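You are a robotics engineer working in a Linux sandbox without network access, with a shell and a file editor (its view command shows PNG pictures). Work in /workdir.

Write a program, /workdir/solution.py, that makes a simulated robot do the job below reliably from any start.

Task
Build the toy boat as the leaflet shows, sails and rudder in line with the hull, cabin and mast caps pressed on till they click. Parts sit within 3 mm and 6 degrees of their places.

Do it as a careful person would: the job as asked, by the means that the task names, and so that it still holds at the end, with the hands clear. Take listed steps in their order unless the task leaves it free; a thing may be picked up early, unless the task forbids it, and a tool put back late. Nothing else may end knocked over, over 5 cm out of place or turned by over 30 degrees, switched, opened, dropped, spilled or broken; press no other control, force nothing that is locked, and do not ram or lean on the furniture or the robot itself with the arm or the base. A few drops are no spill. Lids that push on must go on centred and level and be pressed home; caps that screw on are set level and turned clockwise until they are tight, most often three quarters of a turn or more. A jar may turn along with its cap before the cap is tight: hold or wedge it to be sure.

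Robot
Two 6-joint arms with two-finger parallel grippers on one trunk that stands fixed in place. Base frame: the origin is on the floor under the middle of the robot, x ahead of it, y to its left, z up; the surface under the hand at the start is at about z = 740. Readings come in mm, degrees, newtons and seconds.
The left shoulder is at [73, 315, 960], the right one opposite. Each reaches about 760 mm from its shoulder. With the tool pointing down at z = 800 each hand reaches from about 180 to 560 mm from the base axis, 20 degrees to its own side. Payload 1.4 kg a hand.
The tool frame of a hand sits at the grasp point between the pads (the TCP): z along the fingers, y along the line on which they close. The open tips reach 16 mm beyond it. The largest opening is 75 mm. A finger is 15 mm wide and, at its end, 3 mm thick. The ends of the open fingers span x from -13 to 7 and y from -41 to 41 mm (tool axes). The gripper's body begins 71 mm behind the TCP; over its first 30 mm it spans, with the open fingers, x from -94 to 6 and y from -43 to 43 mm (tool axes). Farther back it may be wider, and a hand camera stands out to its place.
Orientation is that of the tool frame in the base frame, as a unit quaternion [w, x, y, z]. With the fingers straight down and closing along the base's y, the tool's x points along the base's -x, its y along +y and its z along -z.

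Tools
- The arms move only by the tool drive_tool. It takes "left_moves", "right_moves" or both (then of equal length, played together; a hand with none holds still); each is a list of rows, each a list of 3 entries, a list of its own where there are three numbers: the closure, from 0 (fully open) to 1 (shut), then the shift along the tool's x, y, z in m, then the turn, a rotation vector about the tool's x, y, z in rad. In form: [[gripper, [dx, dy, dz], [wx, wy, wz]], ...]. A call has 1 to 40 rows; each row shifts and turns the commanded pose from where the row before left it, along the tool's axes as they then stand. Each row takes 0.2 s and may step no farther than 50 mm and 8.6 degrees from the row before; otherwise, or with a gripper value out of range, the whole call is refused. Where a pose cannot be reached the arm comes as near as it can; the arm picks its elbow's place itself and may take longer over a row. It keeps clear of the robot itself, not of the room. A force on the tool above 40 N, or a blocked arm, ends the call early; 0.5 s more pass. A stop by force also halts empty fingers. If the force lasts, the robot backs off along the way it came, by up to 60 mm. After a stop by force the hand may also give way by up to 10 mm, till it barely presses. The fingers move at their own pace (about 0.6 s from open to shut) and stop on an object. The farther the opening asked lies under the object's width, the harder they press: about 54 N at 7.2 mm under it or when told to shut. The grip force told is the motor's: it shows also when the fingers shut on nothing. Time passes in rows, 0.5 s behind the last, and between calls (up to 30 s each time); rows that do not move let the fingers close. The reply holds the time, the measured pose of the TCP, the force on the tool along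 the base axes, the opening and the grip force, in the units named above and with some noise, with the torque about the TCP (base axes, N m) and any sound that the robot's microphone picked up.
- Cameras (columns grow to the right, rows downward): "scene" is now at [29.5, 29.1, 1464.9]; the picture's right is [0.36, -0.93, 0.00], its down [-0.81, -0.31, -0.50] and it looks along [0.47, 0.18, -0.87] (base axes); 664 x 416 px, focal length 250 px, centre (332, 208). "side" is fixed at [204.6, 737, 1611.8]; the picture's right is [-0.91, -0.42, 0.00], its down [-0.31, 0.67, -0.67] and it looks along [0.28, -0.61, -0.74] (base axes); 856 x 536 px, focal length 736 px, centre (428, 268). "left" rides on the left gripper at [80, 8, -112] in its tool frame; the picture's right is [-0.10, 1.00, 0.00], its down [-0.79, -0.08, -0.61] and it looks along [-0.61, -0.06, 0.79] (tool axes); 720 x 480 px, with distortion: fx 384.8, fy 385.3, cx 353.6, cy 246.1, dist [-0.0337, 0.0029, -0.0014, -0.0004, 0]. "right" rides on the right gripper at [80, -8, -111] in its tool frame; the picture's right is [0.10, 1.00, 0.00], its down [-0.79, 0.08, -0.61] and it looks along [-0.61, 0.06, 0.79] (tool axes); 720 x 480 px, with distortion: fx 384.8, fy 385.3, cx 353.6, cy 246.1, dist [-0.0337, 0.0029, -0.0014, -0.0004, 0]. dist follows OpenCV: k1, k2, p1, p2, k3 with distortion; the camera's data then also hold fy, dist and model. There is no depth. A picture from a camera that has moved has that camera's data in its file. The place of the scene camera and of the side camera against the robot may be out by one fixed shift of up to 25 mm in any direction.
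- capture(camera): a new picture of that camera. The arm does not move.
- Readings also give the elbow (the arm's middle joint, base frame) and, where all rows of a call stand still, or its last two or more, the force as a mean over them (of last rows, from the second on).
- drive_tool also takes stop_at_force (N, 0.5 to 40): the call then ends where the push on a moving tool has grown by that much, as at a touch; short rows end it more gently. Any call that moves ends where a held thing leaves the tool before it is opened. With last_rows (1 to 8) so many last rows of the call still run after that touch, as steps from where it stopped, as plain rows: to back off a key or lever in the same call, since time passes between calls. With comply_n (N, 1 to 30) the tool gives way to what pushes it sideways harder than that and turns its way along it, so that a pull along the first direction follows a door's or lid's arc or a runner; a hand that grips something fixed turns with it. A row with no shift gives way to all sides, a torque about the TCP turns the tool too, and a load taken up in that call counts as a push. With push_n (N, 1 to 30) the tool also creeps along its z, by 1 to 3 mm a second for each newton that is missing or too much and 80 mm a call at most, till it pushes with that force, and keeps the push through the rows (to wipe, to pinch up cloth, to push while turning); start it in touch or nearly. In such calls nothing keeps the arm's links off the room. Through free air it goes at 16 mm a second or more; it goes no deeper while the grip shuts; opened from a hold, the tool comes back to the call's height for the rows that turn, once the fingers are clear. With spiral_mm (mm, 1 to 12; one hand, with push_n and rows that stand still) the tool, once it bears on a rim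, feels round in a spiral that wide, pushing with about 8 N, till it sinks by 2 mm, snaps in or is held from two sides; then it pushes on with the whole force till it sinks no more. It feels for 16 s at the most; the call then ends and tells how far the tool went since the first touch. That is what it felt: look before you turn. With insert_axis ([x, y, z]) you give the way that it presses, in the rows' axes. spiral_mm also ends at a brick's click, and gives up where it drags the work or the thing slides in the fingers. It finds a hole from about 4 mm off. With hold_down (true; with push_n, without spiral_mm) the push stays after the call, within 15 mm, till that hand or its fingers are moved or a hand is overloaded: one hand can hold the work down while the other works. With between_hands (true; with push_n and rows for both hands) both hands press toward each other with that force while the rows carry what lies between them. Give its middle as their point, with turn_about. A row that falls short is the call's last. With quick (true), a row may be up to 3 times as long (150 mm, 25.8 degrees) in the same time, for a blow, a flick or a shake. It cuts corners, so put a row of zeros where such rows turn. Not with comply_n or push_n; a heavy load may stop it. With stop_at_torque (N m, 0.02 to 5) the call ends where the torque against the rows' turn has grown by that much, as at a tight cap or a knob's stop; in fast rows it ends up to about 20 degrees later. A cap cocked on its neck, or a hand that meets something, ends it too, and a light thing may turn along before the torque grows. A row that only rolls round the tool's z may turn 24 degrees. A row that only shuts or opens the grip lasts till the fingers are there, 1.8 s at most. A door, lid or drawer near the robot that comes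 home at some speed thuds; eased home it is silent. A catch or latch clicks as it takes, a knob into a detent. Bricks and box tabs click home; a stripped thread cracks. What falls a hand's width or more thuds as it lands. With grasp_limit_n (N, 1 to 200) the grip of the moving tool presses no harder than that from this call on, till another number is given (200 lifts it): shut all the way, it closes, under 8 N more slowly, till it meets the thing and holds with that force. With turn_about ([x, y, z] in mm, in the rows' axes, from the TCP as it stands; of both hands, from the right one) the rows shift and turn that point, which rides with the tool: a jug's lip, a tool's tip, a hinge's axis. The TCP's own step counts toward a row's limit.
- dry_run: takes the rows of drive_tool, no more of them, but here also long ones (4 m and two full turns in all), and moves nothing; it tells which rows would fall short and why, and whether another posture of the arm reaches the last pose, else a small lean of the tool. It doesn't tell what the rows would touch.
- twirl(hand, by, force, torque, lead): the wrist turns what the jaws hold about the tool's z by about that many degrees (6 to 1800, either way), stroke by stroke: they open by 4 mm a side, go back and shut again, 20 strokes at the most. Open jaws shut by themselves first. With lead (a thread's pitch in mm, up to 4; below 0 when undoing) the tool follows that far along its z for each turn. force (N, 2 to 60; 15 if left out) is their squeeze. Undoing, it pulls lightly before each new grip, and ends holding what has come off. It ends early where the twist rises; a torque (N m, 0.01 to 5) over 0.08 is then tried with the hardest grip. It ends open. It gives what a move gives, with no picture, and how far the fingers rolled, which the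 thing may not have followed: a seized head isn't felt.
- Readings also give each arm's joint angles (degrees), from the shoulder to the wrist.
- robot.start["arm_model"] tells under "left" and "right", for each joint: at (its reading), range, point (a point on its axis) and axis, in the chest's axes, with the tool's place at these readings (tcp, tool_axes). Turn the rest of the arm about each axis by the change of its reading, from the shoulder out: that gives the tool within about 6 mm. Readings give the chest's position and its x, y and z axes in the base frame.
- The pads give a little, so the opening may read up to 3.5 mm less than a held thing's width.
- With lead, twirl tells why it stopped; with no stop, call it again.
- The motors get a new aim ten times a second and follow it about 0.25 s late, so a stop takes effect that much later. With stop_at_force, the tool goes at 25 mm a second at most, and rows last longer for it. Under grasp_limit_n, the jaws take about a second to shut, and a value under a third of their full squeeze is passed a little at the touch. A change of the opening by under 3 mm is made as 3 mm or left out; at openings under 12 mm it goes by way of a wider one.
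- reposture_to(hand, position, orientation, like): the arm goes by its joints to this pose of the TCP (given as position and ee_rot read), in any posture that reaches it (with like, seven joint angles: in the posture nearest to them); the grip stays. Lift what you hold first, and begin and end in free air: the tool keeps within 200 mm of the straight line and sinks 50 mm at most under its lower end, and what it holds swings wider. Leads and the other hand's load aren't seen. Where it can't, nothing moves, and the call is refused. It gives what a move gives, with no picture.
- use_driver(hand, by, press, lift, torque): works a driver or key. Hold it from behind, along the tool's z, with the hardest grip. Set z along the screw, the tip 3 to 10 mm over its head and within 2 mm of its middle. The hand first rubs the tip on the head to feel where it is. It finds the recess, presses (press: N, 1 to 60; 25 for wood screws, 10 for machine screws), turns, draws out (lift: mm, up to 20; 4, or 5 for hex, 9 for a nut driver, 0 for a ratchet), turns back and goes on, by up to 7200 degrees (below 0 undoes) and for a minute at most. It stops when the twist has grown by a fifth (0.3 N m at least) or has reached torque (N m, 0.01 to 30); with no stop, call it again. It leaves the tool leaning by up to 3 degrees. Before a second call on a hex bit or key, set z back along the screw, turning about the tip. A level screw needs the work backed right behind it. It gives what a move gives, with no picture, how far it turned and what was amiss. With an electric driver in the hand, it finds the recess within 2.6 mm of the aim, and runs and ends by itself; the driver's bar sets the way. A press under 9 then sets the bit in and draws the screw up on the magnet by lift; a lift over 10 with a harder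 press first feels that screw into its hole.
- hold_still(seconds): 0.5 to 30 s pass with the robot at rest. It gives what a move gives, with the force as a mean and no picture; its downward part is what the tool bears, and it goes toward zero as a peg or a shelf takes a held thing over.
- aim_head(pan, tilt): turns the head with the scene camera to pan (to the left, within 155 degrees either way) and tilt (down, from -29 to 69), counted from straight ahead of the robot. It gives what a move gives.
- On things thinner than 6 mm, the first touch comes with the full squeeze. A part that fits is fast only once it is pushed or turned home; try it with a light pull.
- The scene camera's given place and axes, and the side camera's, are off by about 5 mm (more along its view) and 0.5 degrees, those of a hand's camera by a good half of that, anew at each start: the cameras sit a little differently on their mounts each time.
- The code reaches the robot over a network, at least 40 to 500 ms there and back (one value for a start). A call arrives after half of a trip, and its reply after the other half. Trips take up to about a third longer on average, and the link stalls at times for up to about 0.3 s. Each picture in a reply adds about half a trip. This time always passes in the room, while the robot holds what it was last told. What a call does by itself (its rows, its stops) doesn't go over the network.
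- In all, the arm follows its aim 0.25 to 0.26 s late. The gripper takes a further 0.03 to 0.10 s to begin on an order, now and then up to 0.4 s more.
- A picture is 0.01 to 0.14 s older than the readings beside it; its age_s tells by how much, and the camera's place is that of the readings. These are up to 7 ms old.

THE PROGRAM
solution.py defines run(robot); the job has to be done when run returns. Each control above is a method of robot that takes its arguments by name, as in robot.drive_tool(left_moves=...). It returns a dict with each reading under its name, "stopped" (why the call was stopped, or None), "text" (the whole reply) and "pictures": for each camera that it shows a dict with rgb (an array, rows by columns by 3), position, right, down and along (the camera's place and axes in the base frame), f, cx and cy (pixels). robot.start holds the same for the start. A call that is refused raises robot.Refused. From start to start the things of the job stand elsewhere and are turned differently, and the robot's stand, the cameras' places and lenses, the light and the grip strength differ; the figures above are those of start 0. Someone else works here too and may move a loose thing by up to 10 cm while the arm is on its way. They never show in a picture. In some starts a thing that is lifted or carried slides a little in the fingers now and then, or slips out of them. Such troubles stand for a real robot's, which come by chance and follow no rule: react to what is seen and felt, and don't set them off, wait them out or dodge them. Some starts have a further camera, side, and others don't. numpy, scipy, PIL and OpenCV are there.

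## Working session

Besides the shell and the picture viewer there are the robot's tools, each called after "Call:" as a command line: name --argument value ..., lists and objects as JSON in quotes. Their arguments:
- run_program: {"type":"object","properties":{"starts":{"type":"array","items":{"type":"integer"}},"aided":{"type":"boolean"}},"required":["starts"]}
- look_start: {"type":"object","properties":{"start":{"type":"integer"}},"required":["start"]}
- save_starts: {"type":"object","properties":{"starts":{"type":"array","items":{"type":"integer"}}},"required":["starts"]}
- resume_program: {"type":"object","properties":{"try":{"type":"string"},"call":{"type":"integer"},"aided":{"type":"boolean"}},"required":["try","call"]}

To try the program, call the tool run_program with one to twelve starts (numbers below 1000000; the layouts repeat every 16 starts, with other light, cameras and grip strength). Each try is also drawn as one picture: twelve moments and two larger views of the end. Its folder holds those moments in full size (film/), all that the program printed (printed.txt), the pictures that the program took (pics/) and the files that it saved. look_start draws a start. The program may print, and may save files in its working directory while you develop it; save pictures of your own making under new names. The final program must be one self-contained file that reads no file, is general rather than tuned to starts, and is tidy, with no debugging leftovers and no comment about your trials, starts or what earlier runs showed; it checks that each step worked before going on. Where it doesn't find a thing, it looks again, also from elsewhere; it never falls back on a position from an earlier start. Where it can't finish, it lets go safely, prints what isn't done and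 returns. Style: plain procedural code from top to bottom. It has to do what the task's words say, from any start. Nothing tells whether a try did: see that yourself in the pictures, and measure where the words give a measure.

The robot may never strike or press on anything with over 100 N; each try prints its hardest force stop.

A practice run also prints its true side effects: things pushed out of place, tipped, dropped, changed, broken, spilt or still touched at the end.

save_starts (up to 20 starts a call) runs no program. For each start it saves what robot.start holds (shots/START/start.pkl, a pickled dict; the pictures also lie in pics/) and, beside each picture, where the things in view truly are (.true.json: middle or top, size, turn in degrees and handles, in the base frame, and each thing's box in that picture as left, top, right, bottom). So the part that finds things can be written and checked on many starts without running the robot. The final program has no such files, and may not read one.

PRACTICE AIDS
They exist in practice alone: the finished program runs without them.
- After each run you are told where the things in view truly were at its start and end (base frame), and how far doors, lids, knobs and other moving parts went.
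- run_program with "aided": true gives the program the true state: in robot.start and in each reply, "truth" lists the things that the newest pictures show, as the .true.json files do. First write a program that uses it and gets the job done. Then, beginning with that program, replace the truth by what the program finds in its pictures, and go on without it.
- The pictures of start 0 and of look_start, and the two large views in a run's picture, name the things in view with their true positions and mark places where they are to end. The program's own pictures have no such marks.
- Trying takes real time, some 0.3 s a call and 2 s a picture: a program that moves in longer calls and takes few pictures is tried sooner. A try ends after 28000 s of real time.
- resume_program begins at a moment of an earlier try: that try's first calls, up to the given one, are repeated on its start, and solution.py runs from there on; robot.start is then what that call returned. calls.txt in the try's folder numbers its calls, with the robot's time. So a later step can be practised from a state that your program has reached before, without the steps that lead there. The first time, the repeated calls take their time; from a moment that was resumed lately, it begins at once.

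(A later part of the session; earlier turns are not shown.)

Call:
run_program --starts '[700,701,702,704,705,706,707,708,710,712,713,714]'

```text
start 700: the program ran to its end; ended at 802 s after 594 calls; force stops 0; side effects: none; picture: runs/067_start700/film.png
truly, at the start (base frame, mm): boat hull middle [554.0, 78.0, 773.0], turned 92.0 degrees; ballast weight middle [410.0, -69.0, 756.0], turned 2.0 degrees; life ring middle [400.0, 87.0, 747.0], turned -67.0 degrees; rudder middle [478.0, 321.0, 769.0], turned 72.0 degrees; mast middle [420.0, 464.0, 827.0], turned -108.0 degrees; white sail middle [461.0, 427.0, 831.0], turned -108.0 degrees; mast middle [402.0, 407.0, 827.0], turned -108.0 degrees; red sail middle [508.0, 412.0, 831.0], turned -108.0 degrees; boat cabin middle [614.0, -275.0, 751.0], turned 131.0 degrees; mast cap middle [449.0, -169.0, 750.0], turned -116.0 degrees; mast cap middle [467.0, 10.0, 750.0], turned 167.0 degrees; rigging block middle [451.0, 406.0, 777.0], turned -108.0 degrees
truly, at the end (base frame, mm): boat hull middle [319.0, -3.0, 773.0], turned -75.0 degrees; ballast weight middle [324.0, -22.0, 779.0], turned 1.0 degrees; life ring middle [297.0, 76.0, 788.0], turned -158.0 degrees; rudder middle [280.0, 136.0, 771.0], turned -75.0 degrees; mast middle [309.0, 32.0, 855.0], turned 165.0 degrees; white sail middle [298.0, 72.0, 858.0], turned -74.0 degrees; mast middle [338.0, -73.0, 855.0], turned -133.0 degrees; red sail middle [328.0, -33.0, 858.0], turned -77.0 degrees; boat cabin middle [324.0, -23.0, 791.0], turned -75.0 degrees; mast cap middle [309.0, 35.0, 930.0], turned -87.0 degrees; mast cap middle [337.0, -71.0, 930.0], turned 132.0 degrees; rigging block middle [451.0,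 407.0, 777.0], turned -108.0 degrees
The boat is built.

start 701: the program ran to its end; ended at 664 s after 603 calls; force stops 0; side effects: none; picture: runs/067_start701/film.png
truly, at the start (base frame, mm): boat hull middle [475.0, 119.0, 773.0], turned 168.0 degrees; ballast weight middle [626.0, 240.0, 756.0], turned 0.0 degrees; life ring middle [599.0, -144.0, 747.0], turned -84.0 degrees; rudder middle [500.0, 359.0, 769.0], turned 101.0 degrees; mast middle [379.0, 455.0, 827.0], turned -79.0 degrees; white sail middle [433.0, 443.0, 831.0], turned -79.0 degrees; mast middle [391.0, 396.0, 827.0], turned -79.0 degrees; red sail middle [482.0, 453.0, 831.0], turned -79.0 degrees; boat cabin middle [499.0, -115.0, 751.0], turned 64.0 degrees; mast cap middle [443.0, -8.0, 750.0], turned 156.0 degrees; mast cap middle [591.0, -42.0, 750.0], turned -24.0 degrees; rigging block middle [435.0, 420.0, 777.0], turned -79.0 degrees
truly, at the end (base frame, mm): boat hull middle [308.0, 37.0, 773.0], turned -106.0 degrees; ballast weight middle [302.0, 18.0, 779.0], turned -73.0 degrees; life ring middle [332.0, 117.0, 788.0], turned -23.0 degrees; rudder middle [349.0, 176.0, 771.0], turned -106.0 degrees; mast middle [318.0, 73.0, 855.0], turned -128.0 degrees; white sail middle [330.0, 113.0, 858.0], turned -106.0 degrees; mast middle [289.0, -33.0, 855.0], turned -143.0 degrees; red sail middle [300.0, 8.0, 858.0], turned -106.0 degrees; boat cabin middle [303.0, 18.0, 791.0], turned 73.0 degrees; mast cap middle [319.0, 76.0, 930.0], turned -149.0 degrees; mast cap middle [291.0, -30.0, 930.0], turned -28.0 degrees; rigging block middle [435.0, 420.0, 777.0], turned -79.0 degrees
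The boat is built.

start 702: the program ran to its end; ended at 755 s after 619 calls; force stops 0; side effects: none; picture: runs/067_start702/film.png
truly, at the start (base frame, mm): boat hull middle [531.0, 82.0, 773.0], turned -177.0 degrees; ballast weight middle [312.0, -247.0, 756.0], turned 102.0 degrees; life ring middle [645.0, -45.0, 747.0], turned -90.0 degrees; rudder middle [444.0, 225.0, 769.0], turned 71.0 degrees; mast middle [388.0, 368.0, 827.0], turned -109.0 degrees; white sail middle [428.0, 331.0, 831.0], turned -109.0 degrees; mast middle [368.0, 312.0, 827.0], turned -109.0 degrees; red sail middle [475.0, 315.0, 831.0], turned -109.0 degrees; boat cabin middle [569.0, -193.0, 751.0], turned 97.0 degrees; mast cap middle [565.0, -284.0, 750.0], turned -19.0 degrees; mast cap middle [506.0, -414.0, 750.0], turned -151.0 degrees; rigging block middle [418.0, 311.0, 777.0], turned -109.0 degrees
truly, at the end (base frame, mm): boat hull middle [328.0, 0.0, 773.0], turned -121.0 degrees; ballast weight middle [317.0, -18.0, 779.0], turned 55.0 degrees; life ring middle [370.0, 71.0, 788.0], turned -61.0 degrees; rudder middle [403.0, 124.0, 771.0], turned -121.0 degrees; mast middle [347.0, 32.0, 855.0], turned 161.0 degrees; white sail middle [368.0, 68.0, 858.0], turned -121.0 degrees; mast middle [290.0, -62.0, 855.0], turned 118.0 degrees; red sail middle [310.0, -25.0, 858.0], turned -119.0 degrees; boat cabin middle [317.0, -17.0, 791.0], turned 58.0 degrees; mast cap middle [292.0, -60.0, 930.0], turned 8.0 degrees; mast cap middle [349.0, 34.0, 930.0], turned -95.0 degrees; rigging block middle [418.0, 311.0, 777.0], turned -109.0 degrees
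The boat is built.

start 704: the program ran to its end; ended at 820 s after 642 calls; force stops 0; side effects: none; picture: runs/067_start704/film.png
truly, at the start (base frame, mm): boat hull middle [385.0, 117.0, 773.0], turned 167.0 degrees; ballast weight middle [454.0, -85.0, 756.0], turned 90.0 degrees; life ring middle [613.0, 61.0, 747.0], turned 44.0 degrees; rudder middle [566.0, 375.0, 769.0], turned 119.0 degrees; mast middle [422.0, 430.0, 827.0], turned -61.0 degrees; white sail middle [476.0, 434.0, 831.0], turned -61.0 degrees; mast middle [451.0, 377.0, 827.0], turned -61.0 degrees; red sail middle [520.0, 458.0, 831.0], turned -61.0 degrees; boat cabin middle [354.0, -118.0, 751.0], turned 179.0 degrees; mast cap middle [583.0, 170.0, 750.0], turned -165.0 degrees; mast cap middle [636.0, 3.0, 750.0], turned -10.0 degrees; rigging block middle [485.0, 413.0, 777.0], turned -61.0 degrees
truly, at the end (base frame, mm): boat hull middle [307.0, 61.0, 773.0], turned -105.0 degrees; ballast weight middle [302.0, 40.0, 779.0], turned 85.0 degrees; life ring middle [329.0, 139.0, 788.0], turned -3.0 degrees; rudder middle [345.0, 200.0, 771.0], turned -105.0 degrees; mast middle [316.0, 97.0, 855.0], turned -128.0 degrees; white sail middle [324.0, 138.0, 858.0], turned -102.0 degrees; mast middle [289.0, -9.0, 855.0], turned -139.0 degrees; red sail middle [298.0, 31.0, 858.0], turned -103.0 degrees; boat cabin middle [302.0, 41.0, 791.0], turned -105.0 degrees; mast cap middle [290.0, -7.0, 930.0], turned 161.0 degrees; mast cap middle [315.0, 101.0, 930.0], turned 24.0 degrees; rigging block middle [485.0, 414.0, 777.0], turned -61.0 degrees
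The boat is built.

start 705: the program ran to its end; ended at 924 s after 782 calls; force stops 0; side effects: none; picture: runs/067_start705/film.png
truly, at the start (base frame, mm): boat hull middle [453.0, 102.0, 773.0], turned -12.0 degrees; ballast weight middle [683.0, -97.0, 756.0], turned 103.0 degrees; life ring middle [528.0, -118.0, 747.0], turned 29.0 degrees; rudder middle [544.0, 262.0, 769.0], turned 89.0 degrees; mast middle [447.0, 382.0, 827.0], turned -91.0 degrees; white sail middle [496.0, 359.0, 831.0], turned -91.0 degrees; mast middle [445.0, 322.0, 827.0], turned -91.0 degrees; red sail middle [546.0, 357.0, 831.0], turned -91.0 degrees; boat cabin middle [640.0, -33.0, 751.0], turned -69.0 degrees; mast cap middle [540.0, -27.0, 750.0], turned 151.0 degrees; mast cap middle [654.0, -364.0, 750.0], turned -161.0 degrees; rigging block middle [493.0, 336.0, 777.0], turned -91.0 degrees
truly, at the end (base frame, mm): boat hull middle [311.0, 63.0, 773.0], turned -90.0 degrees; ballast weight middle [311.0, 43.0, 778.0], turned 146.0 degrees; life ring middle [312.0, 146.0, 788.0], turned 89.0 degrees; rudder middle [312.0, 208.0, 771.0], turned -90.0 degrees; mast middle [312.0, 101.0, 855.0], turned -127.0 degrees; white sail middle [314.0, 143.0, 858.0], turned -92.0 degrees; mast middle [310.0, -9.0, 855.0], turned -140.0 degrees; red sail middle [310.0, 32.0, 858.0], turned -90.0 degrees; boat cabin middle [311.0, 43.0, 791.0], turned 90.0 degrees; mast cap middle [309.0, -6.0, 930.0], turned 161.0 degrees; mast cap middle [313.0, 104.0, 930.0], turned -98.0 degrees; rigging block middle [494.0, 336.0, 777.0], turned -91.0 degrees
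The boat is built.

start 706: the program ran to its end; ended at 958 s after 589 calls; force stops 0; side effects: none; picture: runs/067_start706/film.png
truly, at the start (base frame, mm): boat hull middle [530.0, 24.0, 773.0], turned 146.0 degrees; ballast weight middle [323.0, -77.0, 756.0], turned -56.0 degrees; life ring middle [311.0, -247.0, 747.0], turned -121.0 degrees; rudder middle [547.0, 207.0, 769.0], turned 58.0 degrees; mast middle [524.0, 360.0, 827.0], turned -122.0 degrees; white sail middle [555.0, 315.0, 831.0], turned -122.0 degrees; mast middle [492.0, 309.0, 827.0], turned -122.0 degrees; red sail middle [597.0, 288.0, 831.0], turned -122.0 degrees; boat cabin middle [506.0, -249.0, 751.0], turned 126.0 degrees; mast cap middle [566.0, -255.0, 750.0], turned 94.0 degrees; mast cap middle [516.0, -131.0, 750.0], turned 157.0 degrees; rigging block middle [540.0, 297.0, 777.0], turned -122.0 degrees
truly, at the end (base frame, mm): boat hull middle [354.0, 77.0, 773.0], turned -60.0 degrees; ballast weight middle [365.0, 59.0, 779.0], turned -70.0 degrees; life ring middle [314.0, 149.0, 788.0], turned 136.0 degrees; rudder middle [283.0, 203.0, 771.0], turned -58.0 degrees; mast middle [336.0, 109.0, 855.0], turned -168.0 degrees; white sail middle [315.0, 145.0, 858.0], turned -60.0 degrees; mast middle [391.0, 14.0, 855.0], turned -128.0 degrees; red sail middle [372.0, 51.0, 858.0], turned -62.0 degrees; boat cabin middle [364.0, 59.0, 791.0], turned 120.0 degrees; mast cap middle [390.0, 18.0, 930.0], turned 142.0 degrees; mast cap middle [334.0, 112.0, 930.0], turned -161.0 degrees
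The boat is built.

start 707: the program ran to its end; ended at 774 s after 614 calls; force stops 0; side effects: none; picture: runs/067_start707/film.png
truly, at the start (base frame, mm): boat hull middle [440.0, 220.0, 773.0], turned 38.0 degrees; ballast weight middle [493.0, -80.0, 756.0], turned -23.0 degrees; life ring middle [379.0, -58.0, 747.0], turned 117.0 degrees; rudder middle [441.0, 410.0, 769.0], turned 56.0 degrees; mast middle [425.0, 563.0, 827.0], turned -124.0 degrees; white sail middle [454.0, 517.0, 831.0], turned -124.0 degrees; mast middle [391.0, 514.0, 827.0], turned -124.0 degrees; red sail middle [495.0, 489.0, 831.0], turned -124.0 degrees; boat cabin middle [589.0, 9.0, 751.0], turned 115.0 degrees; mast cap middle [421.0, -201.0, 750.0], turned -138.0 degrees; mast cap middle [609.0, -132.0, 750.0], turned -158.0 degrees; rigging block middle [439.0, 500.0, 777.0], turned -124.0 degrees
truly, at the end (base frame, mm): boat hull middle [308.0, 40.0, 773.0], turned -106.0 degrees; ballast weight middle [303.0, 21.0, 779.0], turned 5.0 degrees; life ring middle [330.0, 119.0, 788.0], turned 85.0 degrees; rudder middle [347.0, 179.0, 771.0], turned -105.0 degrees; mast middle [318.0, 76.0, 855.0], turned 163.0 degrees; white sail middle [330.0, 116.0, 858.0], turned -106.0 degrees; mast middle [288.0, -30.0, 855.0], turned 167.0 degrees; red sail middle [300.0, 10.0, 858.0], turned -106.0 degrees; boat cabin middle [303.0, 20.0, 791.0], turned 75.0 degrees; mast cap middle [320.0, 79.0, 930.0], turned -152.0 degrees; mast cap middle [289.0, -27.0, 930.0], turned -138.0 degrees; rigging block middle [439.0, 500.0, 777.0], turned -124.0 degrees
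The boat is built.

start 708: the program ran to its end; ended at 694 s after 548 calls; force stops 0; side effects: none; picture: runs/067_start708/film.png
truly, at the start (base frame, mm): boat hull middle [579.0, -14.0, 773.0], turned 7.0 degrees; ballast weight middle [334.0, -126.0, 756.0], turned -1.0 degrees; life ring middle [568.0, -459.0, 747.0], turned 172.0 degrees; rudder middle [606.0, 127.0, 769.0], turned 106.0 degrees; mast middle [478.0, 212.0, 827.0], turned -74.0 degrees; white sail middle [532.0, 204.0, 831.0], turned -74.0 degrees; mast middle [494.0, 154.0, 827.0], turned -74.0 degrees; red sail middle [580.0, 218.0, 831.0], turned -74.0 degrees; boat cabin middle [552.0, -189.0, 751.0], turned 0.0 degrees; mast cap middle [445.0, -159.0, 750.0], turned -64.0 degrees; mast cap middle [537.0, -360.0, 750.0], turned -171.0 degrees; rigging block middle [536.0, 182.0, 777.0], turned -74.0 degrees
truly, at the end (base frame, mm): boat hull middle [310.0, 57.0, 773.0], turned -90.0 degrees; ballast weight middle [310.0, 38.0, 779.0], turned 104.0 degrees; life ring middle [311.0, 139.0, 788.0], turned -52.0 degrees; rudder middle [311.0, 202.0, 771.0], turned -90.0 degrees; mast middle [310.0, 95.0, 855.0], turned -114.0 degrees; white sail middle [312.0, 136.0, 858.0], turned -92.0 degrees; mast middle [311.0, -15.0, 855.0], turned -126.0 degrees; red sail middle [311.0, 26.0, 858.0], turned -90.0 degrees; boat cabin middle [310.0, 37.0, 791.0], turned 90.0 degrees; mast cap middle [312.0, -12.0, 930.0], turned -33.0 degrees; mast cap middle [310.0, 98.0, 930.0], turned -112.0 degrees
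The boat is built.

start 710: the program ran to its end; ended at 827 s after 580 calls; force stops 0; side effects: none; picture: runs/067_start710/film.png
truly, at the start (base frame, mm): boat hull middle [539.0, -35.0, 773.0], turned 70.0 degrees; ballast weight middle [364.0, 46.0, 756.0], turned 120.0 degrees; life ring middle [286.0, -319.0, 747.0], turned 16.0 degrees; rudder middle [420.0, 213.0, 769.0], turned 56.0 degrees; mast middle [403.0, 366.0, 827.0], turned -124.0 degrees; white sail middle [432.0, 320.0, 831.0], turned -124.0 degrees; mast middle [370.0, 317.0, 827.0], turned -124.0 degrees; red sail middle [473.0, 292.0, 831.0], turned -124.0 degrees; boat cabin middle [554.0, -362.0, 751.0], turned -59.0 degrees; mast cap middle [547.0, -230.0, 750.0], turned 90.0 degrees; mast cap middle [587.0, -248.0, 750.0], turned -75.0 degrees; rigging block middle [417.0, 302.0, 777.0], turned -124.0 degrees
truly, at the end (base frame, mm): boat hull middle [371.0, 35.0, 773.0], turned -150.0 degrees; ballast weight middle [353.0, 24.0, 779.0], turned -165.0 degrees; life ring middle [442.0, 77.0, 788.0], turned 165.0 degrees; rudder middle [496.0, 107.0, 771.0], turned -150.0 degrees; mast middle [403.0, 54.0, 855.0], turned 172.0 degrees; white sail middle [440.0, 74.0, 858.0], turned -151.0 degrees; mast middle [308.0, -2.0, 855.0], turned -130.0 degrees; red sail middle [345.0, 18.0, 858.0], turned -151.0 degrees; boat cabin middle [353.0, 25.0, 791.0], turned 30.0 degrees; mast cap middle [405.0, 55.0, 930.0], turned 150.0 degrees; mast cap middle [311.0, -1.0, 930.0], turned -13.0 degrees; rigging block middle [417.0, 303.0, 777.0], turned -124.0 degrees
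The boat is built.

start 712: the program ran to its end; ended at 701 s after 549 calls; force stops 0; side effects: none; picture: runs/067_start712/film.png
truly, at the start (base frame, mm): boat hull middle [609.0, 38.0, 773.0], turned 100.0 degrees; ballast weight middle [488.0, 8.0, 756.0], turned -76.0 degrees; life ring middle [465.0, 207.0, 747.0], turned -139.0 degrees; rudder middle [594.0, 337.0, 769.0], turned 130.0 degrees; mast middle [441.0, 364.0, 827.0], turned -50.0 degrees; white sail middle [494.0, 379.0, 831.0], turned -50.0 degrees; mast middle [480.0, 318.0, 827.0], turned -50.0 degrees; red sail middle [533.0, 411.0, 831.0], turned -50.0 degrees; boat cabin middle [401.0, -224.0, 751.0], turned 29.0 degrees; mast cap middle [543.0, -323.0, 750.0], turned 79.0 degrees; mast cap middle [435.0, 64.0, 750.0], turned 177.0 degrees; rigging block middle [507.0, 360.0, 777.0], turned -50.0 degrees
truly, at the end (base frame, mm): boat hull middle [307.0, 36.0, 773.0], turned -105.0 degrees; ballast weight middle [302.0, 16.0, 779.0], turned -120.0 degrees; life ring middle [330.0, 114.0, 788.0], turned 131.0 degrees; rudder middle [346.0, 175.0, 771.0], turned -105.0 degrees; mast middle [317.0, 72.0, 855.0], turned -112.0 degrees; white sail middle [328.0, 112.0, 858.0], turned -105.0 degrees; mast middle [289.0, -34.0, 855.0], turned -142.0 degrees; red sail middle [299.0, 6.0, 858.0], turned -104.0 degrees; boat cabin middle [302.0, 17.0, 791.0], turned 74.0 degrees; mast cap middle [319.0, 75.0, 930.0], turned 140.0 degrees; mast cap middle [291.0, -31.0, 930.0], turned 132.0 degrees; rigging block middle [507.0, 360.0, 777.0], turned -50.0 degrees
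The boat is built.

start 713: the program ran to its end; ended at 886 s after 611 calls; force stops 1, the hardest at 48 N; side effects: none; picture: runs/067_start713/film.png
truly, at the start (base frame, mm): boat hull middle [532.0, -50.0, 773.0], turned -91.0 degrees; ballast weight middle [416.0, 111.0, 756.0], turned -176.0 degrees; life ring middle [584.0, -238.0, 747.0], turned -174.0 degrees; rudder middle [404.0, 186.0, 769.0], turned 57.0 degrees; mast middle [384.0, 340.0, 827.0], turned -123.0 degrees; white sail middle [414.0, 294.0, 831.0], turned -123.0 degrees; mast middle [351.0, 289.0, 827.0], turned -123.0 degrees; red sail middle [456.0, 266.0, 831.0], turned -123.0 degrees; boat cabin middle [501.0, -297.0, 751.0], turned -170.0 degrees; mast cap middle [670.0, 18.0, 750.0], turned -179.0 degrees; mast cap middle [315.0, 50.0, 750.0], turned 161.0 degrees; rigging block middle [399.0, 276.0, 777.0], turned -123.0 degrees
truly, at the end (base frame, mm): boat hull middle [313.0, -1.0, 773.0], turned -74.0 degrees; ballast weight middle [318.0, -20.0, 779.0], turned 80.0 degrees; life ring middle [290.0, 77.0, 788.0], turned 155.0 degrees; rudder middle [274.0, 139.0, 771.0], turned -75.0 degrees; mast middle [302.0, 35.0, 855.0], turned 174.0 degrees; white sail middle [292.0, 75.0, 858.0], turned -75.0 degrees; mast middle [333.0, -71.0, 855.0], turned -139.0 degrees; red sail middle [321.0, -31.0, 858.0], turned -74.0 degrees; boat cabin middle [318.0, -20.0, 791.0], turned -75.0 degrees; mast cap middle [301.0, 38.0, 930.0], turned 164.0 degrees; mast cap middle [333.0, -68.0, 930.0], turned -154.0 degrees; rigging block middle [399.0, 276.0, 777.0], turned -123.0 degrees
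The boat is built.

start 714: the program ran to its end; ended at 796 s after 577 calls; force stops 0; side effects: none; picture: runs/067_start714/film.png
truly, at the start (base frame, mm): boat hull middle [410.0, 215.0, 773.0], turned 28.0 degrees; ballast weight middle [610.0, 259.0, 756.0], turned 40.0 degrees; life ring middle [608.0, 53.0, 747.0], turned 141.0 degrees; rudder middle [545.0, 462.0, 769.0], turned 119.0 degrees; mast middle [401.0, 517.0, 827.0], turned -61.0 degrees; white sail middle [455.0, 522.0, 831.0], turned -61.0 degrees; mast middle [430.0, 465.0, 827.0], turned -61.0 degrees; red sail middle [499.0, 546.0, 831.0], turned -61.0 degrees; boat cabin middle [647.0, -60.0, 751.0], turned -38.0 degrees; mast cap middle [428.0, 42.0, 750.0], turned -128.0 degrees; mast cap middle [446.0, -28.0, 750.0], turned 62.0 degrees; rigging block middle [464.0, 501.0, 777.0], turned -61.0 degrees
truly, at the end (base frame, mm): boat hull middle [304.0, 60.0, 773.0], turned -90.0 degrees; ballast weight middle [304.0, 40.0, 779.0], turned -20.0 degrees; life ring middle [305.0, 141.0, 788.0], turned 107.0 degrees; rudder middle [305.0, 205.0, 771.0], turned -91.0 degrees; mast middle [304.0, 98.0, 855.0], turned -121.0 degrees; white sail middle [304.0, 139.0, 858.0], turned -90.0 degrees; mast middle [302.0, -12.0, 855.0], turned -143.0 degrees; red sail middle [301.0, 30.0, 858.0], turned -89.0 degrees; boat cabin middle [304.0, 40.0, 791.0], turned 89.0 degrees; mast cap middle [301.0, -9.0, 930.0], turned -81.0 degrees; mast cap middle [305.0, 101.0, 930.0], turned 107.0 degrees; rigging block middle [464.0, 501.0, 777.0], turned -61.0 degrees
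The boat is built.
```

View /workdir/runs/067_start713/film.png

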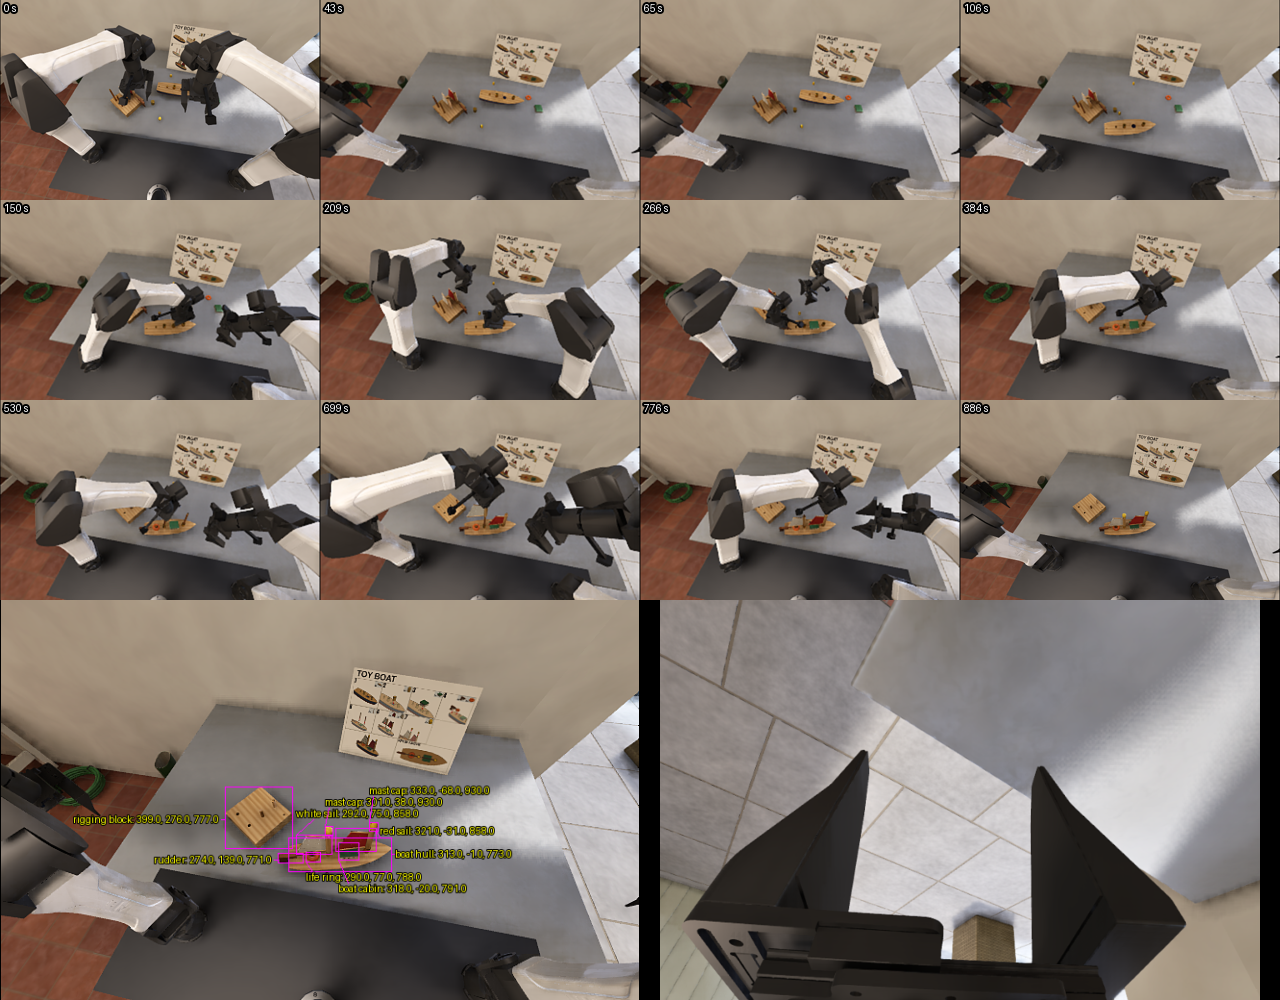

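```bash
cd /workdir; cmp solution.py old/final_4.py && cmp solution.py runs/067_start713/solution.py && echo same; grep -il "stop\|left the\|thud" runs/067_*/calls.txt; grep -ih "stop\|left the\|thud" runs/067_*/calls.txt | head; python - <<'E'
import numpy as np
# hull, ballast, ring, rudder, aft mast, white, fore mast, red, cabin, caps
D={700:[(319,-3,-75),(324,-22),(297,76),(280,136,-75),(309,32),(298,72,-74),(338,-73),(328,-33,-77),(324,-23,-75),(309,35),(337,-71)],
701:[(308,37,-106),(302,18),(332,117),(349,176,-106),(318,73),(330,113,-106),(289,-33),(300,8,-106),(303,18,73),(319,76),(291,-30)],
702:[(328,0,-121),(317,-18),(370,71),(403,124,-121),(347,32),(368,68,-121),(290,-62),(310,-25,-119),(317,-17,58),(349,34),(292,-60)],
704:[(307,61,-105),(302,40),(329,139),(345,200,-105),(316,97),(324,138,-102),(289,-9),(298,31,-103),(302,41,-105),(315,101),(290,-7)],
705:[(311,63,-90),(311,43),(312,146),(312,208,-90),(312,101),(314,143,-92),(310,-9),(310,32,-90),(311,43,90),(313,104),(309,-6)],
706:[(354,77,-60),(365,59),(314,149),(283,203,-58),(336,109),(315,145,-60),(391,14),(372,51,-62),(364,59,120),(334,112),(390,18)],
707:[(308,40,-106),(303,21),(330,119),(347,179,-105),(318,76),(330,116,-106),(288,-30),(300,10,-106),(303,20,75),(320,79),(289,-27)],
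708:[(310,57,-90),(310,38),(311,139),(311,202,-90),(310,95),(312,136,-92),(311,-15),(311,26,-90),(310,37,90),(310,98),(312,-12)],
710:[(371,35,-150),(353,24),(442,77),(496,107,-150),(403,54),(440,74,-151),(308,-2),(345,18,-151),(353,25,30),(405,55),(311,-1)],
712:[(307,36,-105),(302,16),(330,114),(346,175,-105),(317,72),(328,112,-105),(289,-34),(299,6,-104),(302,17,74),(319,75),(291,-31)],
713:[(313,-1,-74),(318,-20),(290,77),(274,139,-75),(302,35),(292,75,-75),(333,-71),(321,-31,-74),(318,-20,-75),(301,38),(333,-68)],
714:[(304,60,-90),(304,40),(305,141),(305,205,-91),(304,98),(304,139,-90),(302,-12),(301,30,-89),(304,40,89),(305,101),(301,-9)]}
for s,d in D.items():
    h=np.array(d[0][:2]); a=np.radians(d[0][2]); R=np.array([[np.cos(a),np.sin(a)],[-np.sin(a),np.cos(a)]])
    p=[R@(np.array(x[:2])-h) for x in d]
    print(s,'ballast',np.round(p[1]-(20,0)),'cabin',np.round(p[8]-(20,0)),'ring',np.round(p[2]-(-82,0)),'masts',np.round(p[4]-(-35,0)),np.round(p[6]-(75,0)),'turns',[(d[k][2]-d[0][2]+90)%180-90 for k in (3,5,7,8)])
E
```

```text
same
700 ballast [-0. -0.] cabin [ 1. -0.] ring [-0. -1.] masts [-1. -1.] [-2.  0.] turns [0, 1, -2, 0]
701 ballast [-0. -1.] cabin [-0.  0.] ring [-2.  1.] masts [-2. -0.] [-2.  1.] turns [0, 0, 0, -1]
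702 ballast [ 1. -0.] cabin [ 0. -1.] ring [-0. -1.] masts [-2. -0.] [-2. -1.] turns [0, 0, 2, -1]
704 ballast [2. 1.] cabin [1. 0.] ring [1. 1.] masts [-2. -1.] [-3.  1.] turns [0, 3, 2, 0]
705 ballast [ 0. -0.] cabin [ 0. -0.] ring [-1.  1.] masts [-3.  1.] [-3. -1.] turns [0, -2, 0, 0]
706 ballast [1. 1.] cabin [ 1. -0.] ring [-0.  1.] masts [-2.  0.] [-2.  1.] turns [2, 0, -2, 0]
707 ballast [-0.  0.] cabin [1. 1.] ring [-0. -1.] masts [-2. -0.] [-2.  0.] turns [1, 0, 0, 1]
708 ballast [-1. -0.] cabin [ 0. -0.] ring [0. 1.] masts [-3.  0.] [-3.  1.] turns [0, -2, 0, 0]
710 ballast [1. 1.] cabin [ 1. -0.] ring [-0. -1.] masts [-2. -0.] [-2.  1.] turns [0, -1, -1, 0]
712 ballast [1. 0.] cabin [-0.  0.] ring [1. 2.] masts [-2.  0.] [-3.  1.] turns [0, 0, 1, -1]
713 ballast [-0. -0.] cabin [-0. -0.] ring [ 1. -1.] masts [-3. -1.] [-2. -0.] turns [-1, -1, 0, -1]
714 ballast [ 0. -0.] cabin [ 0. -0.] ring [1. 1.] masts [-3.  0.] [-3. -2.] turns [-1, 0, 1, -1]
```

```bash
cd /workdir && cmp solution.py old/final_4.py && echo identical && python -m py_compile solution.py && echo compiles && wc -l solution.py && grep -nE "open\(|truth|imwrite|pickle|np\.load" solution.py | head
```

```text
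identical
compiles
2125 solution.py
580:    """An arm as a chain of frames, with one for each error that lies between its readings and the truth."""
```

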